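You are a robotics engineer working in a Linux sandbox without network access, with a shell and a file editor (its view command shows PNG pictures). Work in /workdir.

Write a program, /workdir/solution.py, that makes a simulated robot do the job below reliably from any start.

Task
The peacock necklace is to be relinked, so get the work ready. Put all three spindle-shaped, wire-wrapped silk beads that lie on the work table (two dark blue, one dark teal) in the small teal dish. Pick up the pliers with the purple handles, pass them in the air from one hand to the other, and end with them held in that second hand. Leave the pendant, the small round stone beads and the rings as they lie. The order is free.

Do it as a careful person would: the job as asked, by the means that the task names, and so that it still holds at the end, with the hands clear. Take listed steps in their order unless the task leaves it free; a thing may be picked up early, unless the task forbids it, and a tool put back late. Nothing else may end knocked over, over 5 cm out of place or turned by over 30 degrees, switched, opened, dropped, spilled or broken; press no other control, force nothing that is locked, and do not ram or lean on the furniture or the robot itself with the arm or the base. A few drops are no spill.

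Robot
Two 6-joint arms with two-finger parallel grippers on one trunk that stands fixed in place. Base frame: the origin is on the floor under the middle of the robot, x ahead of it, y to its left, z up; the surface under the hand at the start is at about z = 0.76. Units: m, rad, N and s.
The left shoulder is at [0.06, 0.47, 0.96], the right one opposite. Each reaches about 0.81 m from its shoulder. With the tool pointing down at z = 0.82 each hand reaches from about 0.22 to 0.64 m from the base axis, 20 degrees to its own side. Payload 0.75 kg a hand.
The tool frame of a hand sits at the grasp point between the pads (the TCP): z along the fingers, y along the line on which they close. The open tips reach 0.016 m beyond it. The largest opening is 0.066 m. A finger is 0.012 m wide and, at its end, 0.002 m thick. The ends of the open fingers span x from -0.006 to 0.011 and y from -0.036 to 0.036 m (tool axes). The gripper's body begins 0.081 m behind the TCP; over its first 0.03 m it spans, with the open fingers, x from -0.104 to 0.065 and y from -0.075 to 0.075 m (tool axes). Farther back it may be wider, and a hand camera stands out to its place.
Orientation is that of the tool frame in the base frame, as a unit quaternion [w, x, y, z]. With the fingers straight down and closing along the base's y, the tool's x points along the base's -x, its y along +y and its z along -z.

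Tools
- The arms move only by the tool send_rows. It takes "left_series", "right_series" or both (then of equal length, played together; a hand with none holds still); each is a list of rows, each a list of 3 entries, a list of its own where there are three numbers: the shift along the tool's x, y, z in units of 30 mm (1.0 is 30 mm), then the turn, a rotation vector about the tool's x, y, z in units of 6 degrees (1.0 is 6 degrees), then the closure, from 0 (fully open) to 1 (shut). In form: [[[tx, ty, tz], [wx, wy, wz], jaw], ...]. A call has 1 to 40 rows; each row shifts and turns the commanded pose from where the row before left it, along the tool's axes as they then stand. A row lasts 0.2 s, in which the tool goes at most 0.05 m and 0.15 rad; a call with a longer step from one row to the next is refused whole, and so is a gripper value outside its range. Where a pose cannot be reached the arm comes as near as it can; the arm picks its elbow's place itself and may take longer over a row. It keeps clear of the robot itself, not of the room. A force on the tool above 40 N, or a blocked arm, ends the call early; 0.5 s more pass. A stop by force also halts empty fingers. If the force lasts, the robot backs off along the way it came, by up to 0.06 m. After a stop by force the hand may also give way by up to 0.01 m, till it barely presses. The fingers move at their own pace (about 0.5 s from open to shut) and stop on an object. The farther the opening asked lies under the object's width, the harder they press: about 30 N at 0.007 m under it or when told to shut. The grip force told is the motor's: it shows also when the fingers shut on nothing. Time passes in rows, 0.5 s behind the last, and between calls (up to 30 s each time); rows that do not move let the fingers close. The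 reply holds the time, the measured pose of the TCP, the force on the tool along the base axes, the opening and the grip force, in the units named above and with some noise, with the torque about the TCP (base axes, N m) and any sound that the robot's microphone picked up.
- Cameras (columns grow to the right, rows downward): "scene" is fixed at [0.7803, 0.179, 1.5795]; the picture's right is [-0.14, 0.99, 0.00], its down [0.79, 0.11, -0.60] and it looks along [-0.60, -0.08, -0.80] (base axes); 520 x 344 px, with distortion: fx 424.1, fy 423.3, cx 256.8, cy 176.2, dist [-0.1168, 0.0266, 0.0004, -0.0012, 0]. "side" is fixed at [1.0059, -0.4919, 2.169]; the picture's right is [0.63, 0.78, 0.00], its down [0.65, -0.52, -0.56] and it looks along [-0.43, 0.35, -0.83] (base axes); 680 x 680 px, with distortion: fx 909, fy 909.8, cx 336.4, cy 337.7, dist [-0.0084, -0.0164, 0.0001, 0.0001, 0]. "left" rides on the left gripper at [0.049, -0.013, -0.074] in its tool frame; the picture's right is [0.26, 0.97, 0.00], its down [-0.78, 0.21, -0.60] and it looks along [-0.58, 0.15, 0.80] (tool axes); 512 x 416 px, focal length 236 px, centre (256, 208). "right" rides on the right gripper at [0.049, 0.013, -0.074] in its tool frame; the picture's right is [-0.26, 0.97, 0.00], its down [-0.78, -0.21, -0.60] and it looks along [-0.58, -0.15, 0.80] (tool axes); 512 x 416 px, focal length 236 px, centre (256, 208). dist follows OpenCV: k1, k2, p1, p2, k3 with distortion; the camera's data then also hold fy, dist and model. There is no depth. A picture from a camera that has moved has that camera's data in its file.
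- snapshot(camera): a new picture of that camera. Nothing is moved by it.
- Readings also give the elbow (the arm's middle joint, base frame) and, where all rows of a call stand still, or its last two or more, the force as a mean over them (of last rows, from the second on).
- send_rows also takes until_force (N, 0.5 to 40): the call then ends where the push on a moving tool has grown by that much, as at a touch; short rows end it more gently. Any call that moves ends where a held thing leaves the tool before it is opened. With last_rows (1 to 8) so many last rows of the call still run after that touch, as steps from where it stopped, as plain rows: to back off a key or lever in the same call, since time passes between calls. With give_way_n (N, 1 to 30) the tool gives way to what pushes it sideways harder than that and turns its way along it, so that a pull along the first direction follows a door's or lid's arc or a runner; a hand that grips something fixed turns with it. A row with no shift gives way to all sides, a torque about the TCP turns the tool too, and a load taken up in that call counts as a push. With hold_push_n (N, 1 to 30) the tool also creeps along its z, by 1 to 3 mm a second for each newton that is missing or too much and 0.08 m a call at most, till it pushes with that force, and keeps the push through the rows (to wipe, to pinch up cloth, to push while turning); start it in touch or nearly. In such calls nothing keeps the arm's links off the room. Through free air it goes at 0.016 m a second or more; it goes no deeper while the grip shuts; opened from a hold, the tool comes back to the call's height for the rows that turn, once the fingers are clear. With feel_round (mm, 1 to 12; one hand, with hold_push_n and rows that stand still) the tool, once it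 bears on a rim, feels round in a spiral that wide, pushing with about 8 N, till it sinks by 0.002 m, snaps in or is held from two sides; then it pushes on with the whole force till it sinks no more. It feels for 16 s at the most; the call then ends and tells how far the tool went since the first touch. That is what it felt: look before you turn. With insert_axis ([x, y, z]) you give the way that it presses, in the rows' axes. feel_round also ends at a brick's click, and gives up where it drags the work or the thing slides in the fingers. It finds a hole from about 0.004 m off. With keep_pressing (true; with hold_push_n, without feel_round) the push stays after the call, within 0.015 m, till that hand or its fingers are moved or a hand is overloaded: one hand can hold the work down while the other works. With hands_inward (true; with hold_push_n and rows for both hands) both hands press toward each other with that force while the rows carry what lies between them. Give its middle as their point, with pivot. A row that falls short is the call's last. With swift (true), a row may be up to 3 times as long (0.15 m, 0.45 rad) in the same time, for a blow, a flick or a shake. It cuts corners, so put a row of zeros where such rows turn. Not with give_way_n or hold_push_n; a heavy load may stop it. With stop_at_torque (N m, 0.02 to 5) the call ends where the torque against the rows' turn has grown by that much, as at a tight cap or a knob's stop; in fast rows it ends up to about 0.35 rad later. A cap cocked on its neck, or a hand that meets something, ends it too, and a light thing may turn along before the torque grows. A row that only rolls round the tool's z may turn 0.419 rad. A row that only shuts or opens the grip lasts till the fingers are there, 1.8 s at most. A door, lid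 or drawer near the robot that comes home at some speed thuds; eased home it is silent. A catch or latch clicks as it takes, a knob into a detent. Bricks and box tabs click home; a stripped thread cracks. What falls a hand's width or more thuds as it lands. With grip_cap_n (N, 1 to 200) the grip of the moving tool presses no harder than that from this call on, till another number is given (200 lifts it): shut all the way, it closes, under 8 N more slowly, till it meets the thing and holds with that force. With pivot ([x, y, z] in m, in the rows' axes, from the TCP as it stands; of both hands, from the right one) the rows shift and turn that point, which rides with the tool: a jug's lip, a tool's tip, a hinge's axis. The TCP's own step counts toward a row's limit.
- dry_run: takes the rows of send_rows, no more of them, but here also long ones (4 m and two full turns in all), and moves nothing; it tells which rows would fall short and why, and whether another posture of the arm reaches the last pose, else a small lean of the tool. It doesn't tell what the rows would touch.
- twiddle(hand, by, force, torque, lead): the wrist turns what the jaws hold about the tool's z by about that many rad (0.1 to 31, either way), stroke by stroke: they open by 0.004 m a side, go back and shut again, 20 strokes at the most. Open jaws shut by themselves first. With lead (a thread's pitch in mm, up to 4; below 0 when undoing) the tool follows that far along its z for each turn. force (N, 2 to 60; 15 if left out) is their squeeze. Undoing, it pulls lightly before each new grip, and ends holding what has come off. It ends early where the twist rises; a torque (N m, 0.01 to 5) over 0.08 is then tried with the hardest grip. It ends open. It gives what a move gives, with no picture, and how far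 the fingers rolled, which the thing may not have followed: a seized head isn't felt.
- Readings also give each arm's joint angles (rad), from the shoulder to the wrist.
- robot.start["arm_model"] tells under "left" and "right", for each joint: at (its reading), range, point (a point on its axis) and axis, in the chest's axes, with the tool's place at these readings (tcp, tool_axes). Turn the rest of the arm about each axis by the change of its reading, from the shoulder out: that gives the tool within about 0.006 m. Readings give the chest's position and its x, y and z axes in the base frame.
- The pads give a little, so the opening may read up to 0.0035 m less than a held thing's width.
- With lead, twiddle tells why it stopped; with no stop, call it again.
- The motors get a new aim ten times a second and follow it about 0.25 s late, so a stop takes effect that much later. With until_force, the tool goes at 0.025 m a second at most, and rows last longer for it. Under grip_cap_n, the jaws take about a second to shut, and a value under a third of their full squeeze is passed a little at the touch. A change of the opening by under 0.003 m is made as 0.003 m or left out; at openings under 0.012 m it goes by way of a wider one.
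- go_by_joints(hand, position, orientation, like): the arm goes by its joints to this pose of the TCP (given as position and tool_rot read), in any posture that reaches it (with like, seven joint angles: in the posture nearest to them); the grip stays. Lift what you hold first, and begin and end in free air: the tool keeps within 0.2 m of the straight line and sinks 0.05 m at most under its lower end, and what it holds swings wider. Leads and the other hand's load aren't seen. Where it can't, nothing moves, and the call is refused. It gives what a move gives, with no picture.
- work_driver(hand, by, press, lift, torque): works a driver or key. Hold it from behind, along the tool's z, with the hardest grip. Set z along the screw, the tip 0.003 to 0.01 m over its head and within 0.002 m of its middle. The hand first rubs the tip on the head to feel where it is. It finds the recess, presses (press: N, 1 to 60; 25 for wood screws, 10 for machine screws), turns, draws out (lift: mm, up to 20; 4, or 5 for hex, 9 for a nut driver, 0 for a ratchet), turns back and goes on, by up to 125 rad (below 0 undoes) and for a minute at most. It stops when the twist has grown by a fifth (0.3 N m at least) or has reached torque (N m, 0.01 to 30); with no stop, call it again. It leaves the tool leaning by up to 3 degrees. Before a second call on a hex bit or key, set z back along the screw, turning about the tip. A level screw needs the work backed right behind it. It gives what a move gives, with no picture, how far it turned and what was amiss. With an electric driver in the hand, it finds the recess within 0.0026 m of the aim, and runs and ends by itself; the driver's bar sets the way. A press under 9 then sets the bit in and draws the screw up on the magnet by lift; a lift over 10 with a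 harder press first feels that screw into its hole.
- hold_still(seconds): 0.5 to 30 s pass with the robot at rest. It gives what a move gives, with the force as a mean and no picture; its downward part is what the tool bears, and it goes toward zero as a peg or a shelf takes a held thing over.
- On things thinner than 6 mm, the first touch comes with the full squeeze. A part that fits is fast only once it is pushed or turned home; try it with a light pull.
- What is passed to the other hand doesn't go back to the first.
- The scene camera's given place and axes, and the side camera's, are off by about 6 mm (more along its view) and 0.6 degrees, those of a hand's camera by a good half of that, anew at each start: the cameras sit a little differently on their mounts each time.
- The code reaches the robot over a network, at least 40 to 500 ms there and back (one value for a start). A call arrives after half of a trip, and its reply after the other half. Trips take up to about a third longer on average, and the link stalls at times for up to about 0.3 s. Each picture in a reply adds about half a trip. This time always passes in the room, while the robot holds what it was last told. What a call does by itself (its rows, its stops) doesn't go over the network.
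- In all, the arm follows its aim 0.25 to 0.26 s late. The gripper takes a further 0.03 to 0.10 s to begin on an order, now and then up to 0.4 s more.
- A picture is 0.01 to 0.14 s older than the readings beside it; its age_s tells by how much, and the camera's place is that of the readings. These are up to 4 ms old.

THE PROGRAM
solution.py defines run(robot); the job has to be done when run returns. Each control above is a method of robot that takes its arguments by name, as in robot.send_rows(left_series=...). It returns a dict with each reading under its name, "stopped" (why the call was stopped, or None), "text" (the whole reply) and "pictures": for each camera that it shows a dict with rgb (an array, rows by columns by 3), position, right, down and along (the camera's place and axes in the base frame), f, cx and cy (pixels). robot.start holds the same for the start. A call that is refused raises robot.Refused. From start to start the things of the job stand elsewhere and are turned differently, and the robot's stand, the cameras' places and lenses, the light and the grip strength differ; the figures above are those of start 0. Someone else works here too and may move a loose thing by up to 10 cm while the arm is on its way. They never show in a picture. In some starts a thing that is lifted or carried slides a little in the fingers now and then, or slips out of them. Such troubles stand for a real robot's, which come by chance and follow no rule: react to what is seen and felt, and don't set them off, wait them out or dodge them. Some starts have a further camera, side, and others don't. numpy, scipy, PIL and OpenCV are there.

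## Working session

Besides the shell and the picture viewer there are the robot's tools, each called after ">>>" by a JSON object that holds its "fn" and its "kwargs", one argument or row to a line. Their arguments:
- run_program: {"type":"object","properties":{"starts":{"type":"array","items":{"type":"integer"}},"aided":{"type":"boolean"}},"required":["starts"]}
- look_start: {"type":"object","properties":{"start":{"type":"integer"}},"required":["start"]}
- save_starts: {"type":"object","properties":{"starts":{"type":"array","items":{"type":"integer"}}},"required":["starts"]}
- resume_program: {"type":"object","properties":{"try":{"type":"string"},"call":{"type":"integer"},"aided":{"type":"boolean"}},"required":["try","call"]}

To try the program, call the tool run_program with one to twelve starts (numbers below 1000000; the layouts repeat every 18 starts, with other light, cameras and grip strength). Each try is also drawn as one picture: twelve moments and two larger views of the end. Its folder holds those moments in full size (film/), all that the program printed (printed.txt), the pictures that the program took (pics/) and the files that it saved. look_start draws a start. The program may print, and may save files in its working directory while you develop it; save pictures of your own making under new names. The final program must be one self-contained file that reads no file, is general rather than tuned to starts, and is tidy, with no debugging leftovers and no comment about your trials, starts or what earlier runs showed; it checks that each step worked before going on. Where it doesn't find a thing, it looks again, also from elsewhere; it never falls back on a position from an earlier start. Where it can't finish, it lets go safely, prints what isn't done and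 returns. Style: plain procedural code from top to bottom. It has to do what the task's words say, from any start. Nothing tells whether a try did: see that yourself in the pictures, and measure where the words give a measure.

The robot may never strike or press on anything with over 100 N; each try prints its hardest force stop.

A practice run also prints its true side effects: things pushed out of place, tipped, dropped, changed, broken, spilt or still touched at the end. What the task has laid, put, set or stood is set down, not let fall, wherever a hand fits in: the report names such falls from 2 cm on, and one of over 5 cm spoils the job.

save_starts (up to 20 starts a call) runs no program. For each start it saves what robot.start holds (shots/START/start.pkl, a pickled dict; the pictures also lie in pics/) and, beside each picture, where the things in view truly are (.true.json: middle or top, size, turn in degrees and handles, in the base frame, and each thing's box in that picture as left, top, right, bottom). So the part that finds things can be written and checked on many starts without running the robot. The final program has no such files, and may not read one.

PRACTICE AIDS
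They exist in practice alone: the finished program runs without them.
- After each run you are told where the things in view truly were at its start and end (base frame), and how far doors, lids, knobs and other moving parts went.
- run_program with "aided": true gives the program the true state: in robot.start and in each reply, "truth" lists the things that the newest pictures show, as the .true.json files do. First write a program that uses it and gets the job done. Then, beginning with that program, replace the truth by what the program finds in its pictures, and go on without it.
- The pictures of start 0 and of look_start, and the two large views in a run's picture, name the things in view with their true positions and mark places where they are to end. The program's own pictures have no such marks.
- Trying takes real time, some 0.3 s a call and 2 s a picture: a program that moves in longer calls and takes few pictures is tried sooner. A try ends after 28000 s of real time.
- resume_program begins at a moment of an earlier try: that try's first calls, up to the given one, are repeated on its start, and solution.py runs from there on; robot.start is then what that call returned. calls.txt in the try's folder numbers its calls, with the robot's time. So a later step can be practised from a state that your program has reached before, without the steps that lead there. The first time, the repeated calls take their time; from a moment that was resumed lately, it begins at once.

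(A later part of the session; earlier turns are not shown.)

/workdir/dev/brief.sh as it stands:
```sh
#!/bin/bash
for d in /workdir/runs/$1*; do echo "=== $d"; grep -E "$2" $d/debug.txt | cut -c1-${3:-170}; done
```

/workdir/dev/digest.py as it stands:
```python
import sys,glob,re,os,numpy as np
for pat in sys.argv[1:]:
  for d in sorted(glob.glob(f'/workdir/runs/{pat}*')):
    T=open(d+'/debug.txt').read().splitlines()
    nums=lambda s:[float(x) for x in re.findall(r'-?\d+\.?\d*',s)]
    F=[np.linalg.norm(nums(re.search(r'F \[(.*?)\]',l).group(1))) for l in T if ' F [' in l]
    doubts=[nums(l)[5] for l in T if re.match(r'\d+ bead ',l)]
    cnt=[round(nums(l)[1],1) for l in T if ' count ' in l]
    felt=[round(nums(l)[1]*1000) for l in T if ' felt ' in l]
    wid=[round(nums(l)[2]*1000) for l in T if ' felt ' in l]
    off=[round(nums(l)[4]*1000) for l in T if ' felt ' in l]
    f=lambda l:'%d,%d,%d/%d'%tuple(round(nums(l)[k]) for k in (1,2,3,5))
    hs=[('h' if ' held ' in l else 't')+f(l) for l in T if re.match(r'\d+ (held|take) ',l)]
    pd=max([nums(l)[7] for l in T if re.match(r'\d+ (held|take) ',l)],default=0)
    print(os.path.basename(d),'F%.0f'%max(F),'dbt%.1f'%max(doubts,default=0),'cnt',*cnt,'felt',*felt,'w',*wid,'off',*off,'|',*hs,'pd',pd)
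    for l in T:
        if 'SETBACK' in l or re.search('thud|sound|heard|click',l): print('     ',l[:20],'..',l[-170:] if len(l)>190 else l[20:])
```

>>> {"fn": "run_program", "kwargs": {
  "starts": [320,321,322,323,324,325]
}}

```text
start 320: the program ran to its end; ended at 631 s after 311 calls; force stops 0; side effects: chain pliers went back to the first hand; picture: runs/013_start320/film.png
truly, at the start (base frame, m): wire-wrapped silk bead middle [0.376, -0.154, 0.765], turned 77.0 degrees; findings dish middle [0.443, -0.045, 0.77], turned 61.0 degrees; wire-wrapped silk bead middle [0.316, 0.036, 0.765], turned -18.0 degrees; wire-wrapped silk bead middle [0.478, 0.061, 0.765], turned 125.0 degrees; chain-nose pliers middle [0.39, 0.171, 0.764], turned -173.0 degrees; chain-nose pliers handle middle [0.402, 0.137, 0.764], turned to -0.0 degrees (shut 17.0, open 0.0); peacock pendant middle [0.638, 0.097, 0.766], turned -90.0 degrees; round pendant blank middle [0.616, 0.018, 0.761], turned -90.0 degrees
truly, at the end (base frame, m): wire-wrapped silk bead middle [0.423, -0.037, 0.772], turned -96.0 degrees; findings dish middle [0.447, -0.039, 0.77], turned 49.0 degrees; wire-wrapped silk bead middle [0.46, -0.021, 0.773], turned -40.0 degrees; wire-wrapped silk bead middle [0.454, -0.038, 0.772], turned 142.0 degrees; chain-nose pliers middle [0.362, 0.043, 0.922], turned 160.0 degrees; chain-nose pliers handle middle [0.345, 0.044, 0.903], turned to 16.5 degrees (shut 17.0, open 0.0); round pendant blank middle [0.616, 0.018, 0.761], turned -90.0 degrees; peacock pendant middle [0.638, 0.097, 0.766], turned -90.0 degrees; round-nose pliers handle middle [0.639, -0.165, 0.764], turned to -0.0 degrees (shut 17.0, open 0.0); small clear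 bag middle [0.725, 0.099, 0.761]; round-nose pliers middle [0.663, -0.192, 0.764], turned 28.0 degrees; flat-nose pliers middle [0.657, 0.423, 0.764], turned -18.0 degrees; flat-nose pliers handle middle [0.66, 0.458, 0.764], turned to -0.0 degrees (shut 17.0, open 0.0); steel bench block middle [0.64, 0.62, 0.769], turned -84.0 degrees
truly, parts that move: chain-nose pliers handle turns from 17 (shut) to 0 (open) degrees: -0 at the start, -0 to 16.5 on the way, 16.5 at the end; flat-nose pliers handle turns from 17 (shut) to 0 (open) degrees: -0 at the start, -0 to -0 on the way, -0 at the end; round-nose pliers handle turns from 17 (shut) to 0 (open) degrees: -0 at the start, -0 to -0 on the way, -0 at the end; kitchen scale tare button slides from 0 (shut) to 2 (open) mm: -0 at the start, -0 to -0 on the way, -0 at the end
Beads: TEST drop bead
Beads: TEST drop bead
Pliers: TEST drop early
Pliers: TEST drop giver
Pliers: TEST drop taker
Done: the beads are in the dish and the second hand holds the pliers.

start 321: the program ran to its end; ended at 586 s after 305 calls; force stops 0; side effects: chain pliers went back to the first hand; picture: runs/013_start321/film.png
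truly, at the start (base frame, m): wire-wrapped silk bead middle [0.322, -0.08, 0.765], turned -142.0 degrees; findings dish middle [0.522, -0.008, 0.77], turned 136.0 degrees; wire-wrapped silk bead middle [0.412, 0.042, 0.765], turned -12.0 degrees; wire-wrapped silk bead middle [0.504, 0.17, 0.765], turned 30.0 degrees; chain-nose pliers middle [0.376, 0.265, 0.764], turned -40.0 degrees; chain-nose pliers handle middle [0.392, 0.298, 0.764], turned to -0.0 degrees (shut 17.0, open 0.0); round-nose pliers handle middle [0.639, -0.165, 0.764], turned to -0.0 degrees (shut 17.0, open 0.0); round-nose pliers middle [0.663, -0.192, 0.764], turned 28.0 degrees; silver bangle middle [0.64, -0.33, 0.769], turned -90.0 degrees; round pendant blank middle [0.616, 0.018, 0.761], turned -90.0 degrees; leather polishing block middle [0.62, -0.43, 0.772], turned -20.0 degrees; stone bead link middle [0.689, 0.032, 0.764], turned 174.0 degrees; peacock pendant middle [0.638, 0.097, 0.766], turned -90.0 degrees; stone bead link middle [0.659, 0.082, 0.764], turned -90.0 degrees
truly, at the end (base frame, m): wire-wrapped silk bead middle [0.534, -0.016, 0.772], turned 176.0 degrees; findings dish middle [0.534, -0.017, 0.77], turned 165.0 degrees; wire-wrapped silk bead middle [0.537, -0.006, 0.773], turned -5.0 degrees; wire-wrapped silk bead middle [0.539, -0.034, 0.772], turned 10.0 degrees; chain-nose pliers middle [0.432, 0.163, 0.935], turned 0.0 degrees; chain-nose pliers handle middle [0.449, 0.162, 0.917], turned to 16.5 degrees (shut 17.0, open 0.0); peacock pendant middle [0.638, 0.097, 0.766], turned -90.0 degrees; stone bead link middle [0.659, 0.113, 0.764], turned 90.0 degrees; pendant bail middle [0.658, 0.098, 0.763], turned -81.0 degrees; round pendant blank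 middle [0.616, 0.018, 0.761], turned -90.0 degrees; stone bead link middle [0.659, 0.082, 0.764], turned -90.0 degrees; stone bead link middle [0.689, 0.032, 0.764], turned 174.0 degrees; small clear bag middle [0.725, 0.099, 0.761]; flat-nose pliers middle [0.657, 0.423, 0.764], turned -18.0 degrees; flat-nose pliers handle middle [0.66, 0.458, 0.764], turned to -0.0 degrees (shut 17.0, open 0.0); round-nose pliers handle middle [0.639, -0.165, 0.764], turned to -0.0 degrees (shut 17.0, open 0.0)
truly, parts that move: chain-nose pliers handle turns from 17 (shut) to 0 (open) degrees: -0 at the start, -0 to 16.5 on the way, 16.5 at the end; round-nose pliers handle turns from 17 (shut) to 0 (open) degrees: -0 at the start, -0 to -0 on the way, -0 at the end; flat-nose pliers handle turns from 17 (shut) to 0 (open) degrees: -0 at the start, -0 to -0 on the way, -0 at the end
Beads: TEST drop bead
Beads: TEST drop bead
Pliers: TEST drop early
Pliers: TEST drop giver
Pliers: TEST drop taker
Done: the beads are in the dish and the second hand holds the pliers.

start 322: the program ran to its end; ended at 691 s after 347 calls; force stops 0; side effects: chain pliers tipped; chain pliers on the floor; picture: runs/013_start322/film.png
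truly, at the start (base frame, m): wire-wrapped silk bead middle [0.333, -0.156, 0.765], turned -47.0 degrees; findings dish middle [0.443, -0.071, 0.77], turned -67.0 degrees; wire-wrapped silk bead middle [0.434, 0.046, 0.765], turned -50.0 degrees; wire-wrapped silk bead middle [0.486, 0.064, 0.765], turned 164.0 degrees; chain-nose pliers middle [0.297, 0.007, 0.764], turned 40.0 degrees; chain-nose pliers handle middle [0.269, 0.029, 0.764], turned to -0.0 degrees (shut 17.0, open 0.0); round-nose pliers handle middle [0.589, -0.215, 0.764], turned to -0.0 degrees (shut 17.0, open 0.0); peacock pendant middle [0.588, 0.047, 0.766], turned -90.0 degrees; round-nose pliers middle [0.613, -0.242, 0.764], turned 28.0 degrees; round pendant blank middle [0.566, -0.032, 0.761], turned -90.0 degrees; stone bead link middle [0.609, 0.063, 0.764], turned 90.0 degrees; stone bead link middle [0.609, 0.032, 0.764], turned -90.0 degrees; stone bead link middle [0.653, 0.1, 0.764], turned 45.0 degrees; silver bangle middle [0.59, -0.38, 0.769], turned -90.0 degrees; stone bead link middle [0.639, -0.018, 0.764], turned 174.0 degrees; small clear bag middle [0.675, 0.049, 0.761]
truly, at the end (base frame, m): wire-wrapped silk bead middle [0.424, -0.11, 0.772], turned -58.0 degrees; findings dish middle [0.436, -0.103, 0.77], turned -54.0 degrees; wire-wrapped silk bead middle [0.452, -0.097, 0.772], turned -58.0 degrees; wire-wrapped silk bead middle [0.437, -0.098, 0.772], turned 139.0 degrees; leather polishing block middle [0.57, -0.48, 0.772], turned -20.0 degrees; turquoise bead middle [0.575, 0.455, 0.764], turned -43.0 degrees; silver bangle middle [0.59, -0.38, 0.769], turned -90.0 degrees; flat-nose pliers middle [0.607, 0.373, 0.764], turned -18.0 degrees; flat-nose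 pliers handle middle [0.61, 0.408, 0.764], turned to -0.0 degrees (shut 17.0, open 0.0); steel bench block middle [0.59, 0.57, 0.769], turned -84.0 degrees; round-nose pliers middle [0.613, -0.242, 0.764], turned 28.0 degrees; copper disc middle [0.565, 0.635, 0.761], turned -90.0 degrees; round-nose pliers handle middle [0.589, -0.215, 0.764], turned to -0.0 degrees (shut 17.0, open 0.0); carnelian bead middle [0.67, 0.48, 0.764], turned -90.0 degrees; finger ring middle [0.63, -0.59, 0.762], turned -90.0 degrees; copper disc middle [0.605, 0.65, 0.761], turned -90.0 degrees
truly, parts that move: chain-nose pliers handle turns from 17 (shut) to 0 (open) degrees: -0 at the start, -0 to 16.5 on the way, 16.5 at the end; round-nose pliers handle turns from 17 (shut) to 0 (open) degrees: -0 at the start, -0 to -0 on the way, -0 at the end; flat-nose pliers handle turns from 17 (shut) to 0 (open) degrees: -0 at the start, -0 to -0 on the way, -0 at the end; kitchen scale tare button slides from 0 (shut) to 2 (open) mm: -0 at the start, -0 to -0 on the way, -0 at the end
Beads: TEST drop bead
Beads: TEST drop bead
Pliers: TEST drop early
Pliers: TEST drop giver
Pliers: they are not to be seen
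Pliers: they are not to be seen
Pliers: they are not to be seen
Pliers: they are not to be seen
Not done: the pliers are not held in the second hand.

start 323: the program ran to its end; ended at 717 s after 337 calls; force stops 0; side effects: chain pliers tipped; picture: runs/013_start323/film.png
truly, at the start (base frame, m): wire-wrapped silk bead middle [0.436, -0.126, 0.765], turned 1.0 degrees; findings dish middle [0.347, 0.048, 0.77], turned 27.0 degrees; wire-wrapped silk bead middle [0.329, -0.037, 0.765], turned 104.0 degrees; wire-wrapped silk bead middle [0.428, 0.121, 0.765], turned -126.0 degrees; chain-nose pliers middle [0.32, 0.179, 0.764], turned -179.0 degrees; chain-nose pliers handle middle [0.329, 0.144, 0.764], turned to -0.0 degrees (shut 17.0, open 0.0); round pendant blank middle [0.566, -0.032, 0.761], turned -90.0 degrees; round-nose pliers handle middle [0.589, -0.215, 0.764], turned to -0.0 degrees (shut 17.0, open 0.0); round-nose pliers middle [0.613, -0.242, 0.764], turned 28.0 degrees; peacock pendant middle [0.588, 0.048, 0.766], turned -90.0 degrees; stone bead link middle [0.609, 0.032, 0.764], turned -90.0 degrees; silver bangle middle [0.59, -0.38, 0.769], turned -90.0 degrees; small clear bag middle [0.675, 0.049, 0.761]
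truly, at the end (base frame, m): wire-wrapped silk bead middle [0.352, 0.041, 0.772], turned 52.0 degrees; findings dish middle [0.345, 0.046, 0.77], turned 24.0 degrees; wire-wrapped silk bead middle [0.333, 0.057, 0.772], turned -132.0 degrees; wire-wrapped silk bead middle [0.34, 0.047, 0.772], turned -128.0 degrees; chain-nose pliers middle [0.507, -0.053, 0.764], turned -87.0 degrees; chain-nose pliers handle middle [0.472, -0.047, 0.764], turned to -0.0 degrees (shut 17.0, open 0.0); round pendant blank middle [0.566, -0.032, 0.761], turned -90.0 degrees; peacock pendant middle [0.588, 0.048, 0.766], turned -90.0 degrees; stone bead link middle [0.609, 0.032, 0.764], turned -90.0 degrees; stone bead link middle [0.639, -0.018, 0.764], turned 174.0 degrees; round-nose pliers handle middle [0.589, -0.215, 0.764], turned to -0.0 degrees (shut 17.0, open 0.0); small clear bag middle [0.675, 0.049, 0.761]; round-nose pliers middle [0.613, -0.242, 0.764], turned 28.0 degrees; leather polishing block middle [0.57, -0.48, 0.772], turned -20.0 degrees; silver bangle middle [0.59, -0.38, 0.769], turned -90.0 degrees; kitchen scale tare button middle [0.724, -0.335, 0.779], slid to -0.0 (shut 0.0, open 0.002)
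truly, parts that move: chain-nose pliers handle turns from 17 (shut) to 0 (open) degrees: -0 at the start, -0 to 16.5 on the way, -0 at the end; round-nose pliers handle turns from 17 (shut) to 0 (open) degrees: -0 at the start, -0 to -0 on the way, -0 at the end; flat-nose pliers handle turns from 17 (shut) to 0 (open) degrees: -0 at the start, -0 to -0 on the way, -0 at the end; kitchen scale tare button slides from 0 (shut) to 2 (open) mm: -0 at the start, -0 to -0 on the way, -0 at the end
Beads: TEST drop bead
Beads: TEST drop bead
Pliers: TEST drop early
Pliers: TEST drop giver
Pliers: TEST drop taker
Pliers: the left hand has no proper hold (opening 0.0 m)
Pliers: the left hand has no proper hold (opening 0.0 m)
Pliers: the left hand has no proper hold (opening 0.0 m)
Not done: the pliers are not held in the second hand.

start 324: the program ran to its end; ended at 619 s after 304 calls; force stops 0; side effects: chain pliers went back to the first hand; picture: runs/013_start324/film.png
truly, at the start (base frame, m): wire-wrapped silk bead middle [0.338, -0.079, 0.765], turned -100.0 degrees; findings dish middle [0.462, -0.042, 0.77], turned 66.0 degrees; wire-wrapped silk bead middle [0.287, 0.07, 0.765], turned -69.0 degrees; wire-wrapped silk bead middle [0.406, 0.102, 0.765], turned 113.0 degrees; chain-nose pliers middle [0.283, 0.348, 0.764], turned 112.0 degrees; chain-nose pliers handle middle [0.254, 0.327, 0.764], turned to -0.0 degrees (shut 17.0, open 0.0); round-nose pliers handle middle [0.589, -0.115, 0.764], turned to -0.0 degrees (shut 17.0, open 0.0); round-nose pliers middle [0.613, -0.142, 0.764], turned 28.0 degrees; silver bangle middle [0.59, -0.28, 0.769], turned -90.0 degrees; wire offcut middle [0.615, -0.05, 0.76], turned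 -25.0 degrees; round pendant blank middle [0.566, 0.068, 0.761], turned -90.0 degrees; leather polishing block middle [0.57, -0.38, 0.772], turned -20.0 degrees; peacock pendant middle [0.588, 0.147, 0.766], turned -90.0 degrees
truly, at the end (base frame, m): wire-wrapped silk bead middle [0.464, -0.048, 0.772], turned 156.0 degrees; findings dish middle [0.468, -0.044, 0.77], turned 75.0 degrees; wire-wrapped silk bead middle [0.464, -0.034, 0.772], turned -31.0 degrees; wire-wrapped silk bead middle [0.459, -0.065, 0.772], turned -26.0 degrees; chain-nose pliers middle [0.353, 0.022, 0.921], turned -28.0 degrees; chain-nose pliers handle middle [0.372, 0.021, 0.904], turned to 16.5 degrees (shut 17.0, open 0.0); round pendant blank middle [0.566, 0.068, 0.761], turned -90.0 degrees; peacock pendant middle [0.588, 0.147, 0.766], turned -90.0 degrees; wire offcut middle [0.615, -0.05, 0.76], turned -25.0 degrees; round-nose pliers handle middle [0.589, -0.115, 0.764], turned to -0.0 degrees (shut 17.0, open 0.0); stone bead link middle [0.609, 0.132, 0.764], turned -90.0 degrees; stone bead link middle [0.639, 0.082, 0.764], turned 174.0 degrees; stone bead link middle [0.609, 0.163, 0.764], turned 90.0 degrees; round-nose pliers middle [0.613, -0.142, 0.764], turned 28.0 degrees; small clear bag middle [0.675, 0.149, 0.761]; stone bead link middle [0.653, 0.2, 0.764], turned 45.0 degrees
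truly, parts that move: chain-nose pliers handle turns from 17 (shut) to 0 (open) degrees: -0 at the start, -0 to 16.5 on the way, 16.5 at the end; round-nose pliers handle turns from 17 (shut) to 0 (open) degrees: -0 at the start, -0 to -0 on the way, -0 at the end; flat-nose pliers handle turns from 17 (shut) to 0 (open) degrees: -0 at the start, -0 to -0 on the way, -0 at the end
Beads: TEST drop bead
Beads: TEST drop bead
Pliers: TEST drop early
Pliers: TEST drop giver
Pliers: TEST drop taker
Done: the beads are in the dish and the second hand holds the pliers.

start 325: the program ran to its end; ended at 715 s after 370 calls; force stops 1, the hardest at 40 N; side effects: findings dish was pushed out of place; picture: runs/013_start325/film.png
truly, at the start (base frame, m): wire-wrapped silk bead middle [0.391, -0.16, 0.765], turned 89.0 degrees; findings dish middle [0.515, 0.055, 0.77], turned 12.0 degrees; wire-wrapped silk bead middle [0.355, 0.08, 0.765], turned -118.0 degrees; wire-wrapped silk bead middle [0.373, 0.164, 0.765], turned 20.0 degrees; chain-nose pliers middle [0.375, 0.297, 0.764], turned 6.0 degrees; chain-nose pliers handle middle [0.363, 0.332, 0.764], turned to -0.0 degrees (shut 17.0, open 0.0); round-nose pliers handle middle [0.639, -0.165, 0.764], turned to -0.0 degrees (shut 17.0, open 0.0); peacock pendant middle [0.638, 0.098, 0.766], turned -90.0 degrees; round pendant blank middle [0.616, 0.018, 0.761], turned -90.0 degrees; round-nose pliers middle [0.663, -0.192, 0.764], turned 28.0 degrees; stone bead link middle [0.659, 0.113, 0.764], turned 90.0 degrees; stone bead link middle [0.659, 0.082, 0.764], turned -90.0 degrees; silver bangle middle [0.64, -0.33, 0.769], turned -90.0 degrees
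truly, at the end (base frame, m): wire-wrapped silk bead middle [0.486, 0.234, 0.772], turned -128.0 degrees; findings dish middle [0.468, 0.236, 0.77], turned -7.0 degrees; wire-wrapped silk bead middle [0.476, 0.259, 0.773], turned 164.0 degrees; wire-wrapped silk bead middle [0.473, 0.248, 0.772], turned -5.0 degrees; chain-nose pliers middle [0.363, -0.071, 0.764], turned -115.0 degrees; chain-nose pliers handle middle [0.399, -0.078, 0.764], turned to -0.0 degrees (shut 17.0, open 0.0); round pendant blank middle [0.616, 0.018, 0.761], turned -90.0 degrees; round-nose pliers handle middle [0.639, -0.165, 0.764], turned to -0.0 degrees (shut 17.0, open 0.0); peacock pendant middle [0.638, 0.098, 0.766], turned -90.0 degrees; stone bead link middle [0.659, 0.082, 0.764], turned -90.0 degrees; round-nose pliers middle [0.663, -0.192, 0.764], turned 28.0 degrees; stone bead link middle [0.659, 0.113, 0.764], turned 90.0 degrees; stone bead link middle [0.689, 0.032, 0.764], turned 174.0 degrees; leather polishing block middle [0.62, -0.43, 0.772], turned -20.0 degrees; silver bangle middle [0.64, -0.33, 0.769], turned -90.0 degrees
truly, parts that move: chain-nose pliers handle turns from 17 (shut) to 0 (open) degrees: -0 at the start, -0 to 16.5 on the way, -0 at the end; round-nose pliers handle turns from 17 (shut) to 0 (open) degrees: -0 at the start, -0 to -0 on the way, -0 at the end; flat-nose pliers handle turns from 17 (shut) to 0 (open) degrees: -0 at the start, -0 to -0 on the way, -0 at the end
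Beads: TEST drop bead
Beads: TEST drop bead
Beads: stopped in row 1 (left hand): the force on the tool passed its limit at 40 N (the readings are from after the stop); the commanded pose is now the measured one
Beads: the left hand has no proper hold (opening 0.0034 m)
Pliers: TEST drop early
Pliers: TEST drop giver
Pliers: the left hand has no proper hold (opening 0.0 m)
Pliers: the left hand has no proper hold (opening 0.0 m)
Pliers: the left hand has no proper hold (opening 0.0 m)
Pliers: the left hand has no proper hold (opening 0.0 m)
Not done: the pliers are not held in the second hand.
```

```bash
cd /workdir/dev && n=$(grep -n '== pliers' ../runs/013_start325/debug.txt | sed -n 3p | cut -d: -f1); sed -n "$n,+26p" ../runs/013_start325/debug.txt | cut -c1-190; grep -E 'pliers \[|felt' ../runs/013_start323/debug.txt | tail -9 | cut -c1-120
```

```text
548 == pliers left [0.428 0.057 0.76 ]
558   #238 left 28 [ 0.361  -0.0633  0.8697] lag [  0 -21  26  -9 -11   4] F [-13.6, 25.6, -2.2] w 0.066 0.0657 0.0 stops so far: 1, the hardest at 40 N
558      err [-7.3 -1.9 -0.3] [ 0.2 -0.3 -0.9]
558 look 48
558 pliers [ 0.3539 -0.1263  0.7641] 0.1161 [ 1.      0.9722  1.      0.1022 -0.1018  0.169  -0.4238 -0.0478  0.5201 -0.5318  0.2975]
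561   #239 left 6 [ 0.3629 -0.0961  0.8066] lag [ -1 -19  18  -8   2   2] F [-12.4, 25.7, 2.6] w 0.066 0.0657 0.1 stops so far: 1, the hardest at 40 N
561      err [ 0.  -2.6  1.6] [-0.4 -0.2 -0.2]
561 look 49
561 pliers [ 0.3535 -0.1262  0.7637] 0.3825 [ 1.      0.6389  0.8333  0.1186 -0.0037  0.0517  0.3914  0.642  -0.9975  0.0132  0.3606]
563   #240 left 3 [ 0.3607 -0.0911  0.7857] lag [  2 -22   8 -10  -3   1] F [0.7, -1.8, 4.2] w 0.0601 0.0657 0.0 stops so far: 1, the hardest at 40 N
563      err [-1.7  2.3 -3.6] [0.4 0.1 0.1]
565   #241 left 3 [ 0.3605 -0.0903  0.7838] lag [  3 -22  25 -12  -9   5] F [-14.1, 27.6, 2.2] w 0.0601 0.0657 0.0 stops so far: 1, the hardest at 40 N
565      err [-1.9  3.1 -5.5] [0.6 0.2 0. ]
566   #242 left 3 [ 0.3614 -0.0935  0.7885] lag [  3 -17  18  -7  -1   3] F [-13.3, 24.2, 3.3] w 0.0601 0.0657 0.1 stops so far: 1, the hardest at 40 N
566      err [-1.  -0.1 -0.8] [ 0.2  0.4 -0. ]
568   #243 left 4 [ 0.3625 -0.0915  0.774 ] lag [  3 -18   3  -3  -2  -2] F [2.4, -6.0, 5.2] w 0.0601 0.0657 0.0 stops so far: 1, the hardest at 40 N
568      err [ 0.1  1.9 -2.4] [ 0.3 -0.2 -0.1]
569   #244 left 2 [ 0.3624 -0.0907  0.7715] lag [  3 -22  10  -6  -5   0] F [3.2, -6.3, 5.5] w 0.0601 0.0657 0.0 stops so far: 1, the hardest at 40 N
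570   #245 left 2 [ 0.3621 -0.0904  0.7683] lag [  3 -22  11  -2  -5  -4] F [-1.8, 2.5, 5.9] w 0.0601 0.0657 0.0 stops so far: 1, the hardest at 40 N
572   #246 left 2 [ 0.3622 -0.0904  0.7684] lag [  3 -27  13  -6  -4   0] F [0.8, -0.7, 7.9] w 0.0601 0.0657 0.0 stops so far: 1, the hardest at 40 N
573   #247 left 2 [ 0.3623 -0.0904  0.7684] lag [  3 -31  13  -6   1  -1] F [-12.2, 21.8, 10.4] w 0.0601 0.0657 0.1 stops so far: 1, the hardest at 40 N
574   #248 left 2 [ 0.3621 -0.0904  0.7683] lag [  3 -17  14  -6 -14   0] F [-3.3, 3.7, 5.0] w 0.0598 0.0657 0.0 stops so far: 1, the hardest at 40 N
576   #249 left 3 [ 0.3613 -0.0907  0.7694] lag [  5 -18  11  -6  -8   0] F [5.0, -11.3, 5.0] w 0.0 0.0657 16.1 stops so far: 1, the hardest at 40 N
576 felt -0.0002 width 0.0 off [-0.001   0.0005  0.0058]
576 SETBACK the left hand has no proper hold (opening 0.0 m)
577   #250 left 3 [ 0.3613 -0.0907  0.7695] lag [  5 -19  11  -5  -8  -2] F [5.4, -10.3, 4.8] w 0.0 0.0657 16.4 stops so far: 1, the hardest at 40 N
580   #251 left 9 [ 0.3466 -0.0619  0.851 ] lag [ 1 25  1 -7 -5 -2] F [12.8, -23.9, -3.6] w 0.0 0.0657 16.2 stops so far: 1, the hardest at 40 N
610 pliers [ 0.4467 -0.1296  0.7674] 0.1383 [ 0.9755  0.9531  1.      0.1149 -0.0687 -0.0179 -0.0048  0.0387  1.0217  0.
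613 pliers [ 0.4492 -0.1291  0.7668] 0.4608 [ 1.      0.5833  0.75    0.1274 -0.0081 -0.279   0.9289  1.3456 -0.6032 -0.
625 felt 0.0028 width 0.0 off [ 0.0037 -0.0006  0.0061]
652 pliers [ 0.4706 -0.1193  0.7664] 0.1634 [ 0.9753  0.9167  1.      0.1217 -0.0607 -0.0336 -0.0367 -0.1037  0.6622  0.
656 pliers [ 0.4734 -0.1182  0.7662] 0.4289 [ 1.      0.5833  0.75    0.0956  0.0169 -0.2969  0.5254  0.8996 -0.1577  0.
668 felt 0.0031 width 0.0 off [ 0.005  -0.0014  0.0064]
695 pliers [ 0.488  -0.1099  0.7664] 0.1977 [ 0.9811  0.8333  1.      0.1144 -0.0001  0.043  -0.0083  0.2396  0.6227  0.
698 pliers [ 0.4908 -0.1098  0.7648] 0.4175 [ 1.      0.5833  0.75    0.0841 -0.0613 -0.2817  0.3025  0.6084 -0.3676 -0.
708 felt 0.003 width 0.0 off [ 0.0029 -0.0018  0.0081]
```

```bash
cd /workdir/dev && ./brief.sh 013_start325 'SETBACK|== |look|bead |felt|dish|count' 110 | sed -n 18,62p; python3 digest.py 011 | grep -o '|.*'
```

```text
110 SETBACK TEST drop bead
119 look 8
122 look 9
122 count 0.0 0.9152
122 == bead [0.376  0.1629 0.7657] 1.1195 left
128 look 10
128 bead [0.3742 0.163  0.7657] -161.9568 0.5745 [29.4441 10.5101  0.9927  1.      0.      0.1777  0.0324  0.2
132 look 11
132 bead [0.3735 0.1627 0.7657] -161.0846 0.6131 [29.2673 10.3004  0.9909  1.      0.      0.179   0.0402  0.4
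151 felt -0.0005 width 0.0093 off [-0.0009  0.0004 -0.0062]
158 look 12
158 dish [0.5141 0.0541 0.76  ]
172 look 13
172 count 0.9664 0.922
172 == bead [0.3577 0.0503 0.7657] 1.2715 left
180 look 14
180 bead [0.3562 0.0785 0.7657] 59.4245 0.4774 [26.9569 12.2361  0.9934  1.      0.      0.1373  0.0304  0.437
184 look 15
184 bead [0.3545 0.0777 0.7657] 63.5537 0.784 [27.6468 13.1401  0.9861  1.      0.      0.1688  0.0335  0.4193
203 felt -0.0 width 0.0099 off [ 0.0004 -0.003  -0.0058]
212 look 16
212 dish [0.5125 0.0568 0.76  ]
228 look 17
228 count 1.823 0.9252
235 == bead [0.4924 0.0242 0.7657] 1.4484 left
245 look 20
245 bead [0.4908 0.0217 0.7657] 141.6753 1.1982 [31.2746 10.027   0.9812  0.9822  0.      0.1474  0.0486  0.45
248 look 21
248 bead [0.4901 0.0208 0.7657] 141.5062 1.0349 [31.1234 10.6923  0.9827  0.9818  0.      0.0999  0.0276  0.69
263 SETBACK stopped in row 1 (left hand): the force on the tool passed its limit at 40 N (the readings are fro
277 look 22
280 look 23
280 count 1.8403 0.9253
280 == bead [0.4913 0.014  0.7657] 1.2718 left
283 look 24
283 bead [0.4909 0.015  0.7657] 135.3106 1.2842 [27.7262  9.3205  0.9656  0.9821  0.      0.1316  0.0541  0.46
286 look 25
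286 bead [0.4901 0.014  0.7657] 136.3494 1.4865 [25.0497  9.1055  0.9695  0.9416  0.0046  0.0766  0.0199  0.72
307 felt 0.0077 width 0.0118 off [ 0.0023 -0.0002  0.0035]
310 SETBACK the left hand has no proper hold (opening 0.0034 m)
342 look 26
345 look 27
345 count 1.8038 0.9644
350 == bead [0.4852 0.0166 0.7657] 1.0542 left
360 look 30
| h0,1,-3/1 h-2,1,-1/3 t-1,4,75/4 t4,3,-20/4 h4,0,-19/2 pd 0.37
| h2,1,-1/-24 h3,1,-2/-28 t-1,25,72/25 t-2,-1,24/25 t0,-2,-16/25 h1,0,-17/25 pd 0.29
| h0,1,-3/-1 h-1,1,-2/0 t-15,-14,70/3 t-6,2,25/2 t-2,2,-15/2 h-3,0,-15/1 pd 0.31
| h-2,2,-2/-24 h-1,1,-3/-26 t18,37,80/29 t-5,1,26/29 t1,-2,-17/29 h1,-1,-18/28 pd 0.43
| h0,1,0/1 h0,1,-2/0 t-12,-2,65/0 t2,-1,24/-2 t3,1,-18/0 h3,0,-17/-3 pd 0.29
| h1,1,-7/-9 h-3,1,-2/0 t-8,-8,86/4 t0,-2,25/4 t0,-1,-18/6 h0,0,-15/2 pd 0.45
| h0,1,-5/-4 h7,0,-8/-59 t-6,7,72/58 t0,-1,24/58 t-2,0,-18/57 h-2,-2,-18/58 pd 0.35
| h-1,2,0/4 h-2,1,0/1 t8,-3,85/6 t-9,-1,-16/5 t1,-1,24/7 t-4,-1,-16/6 h-4,-1,-14/4 pd 0.38
```

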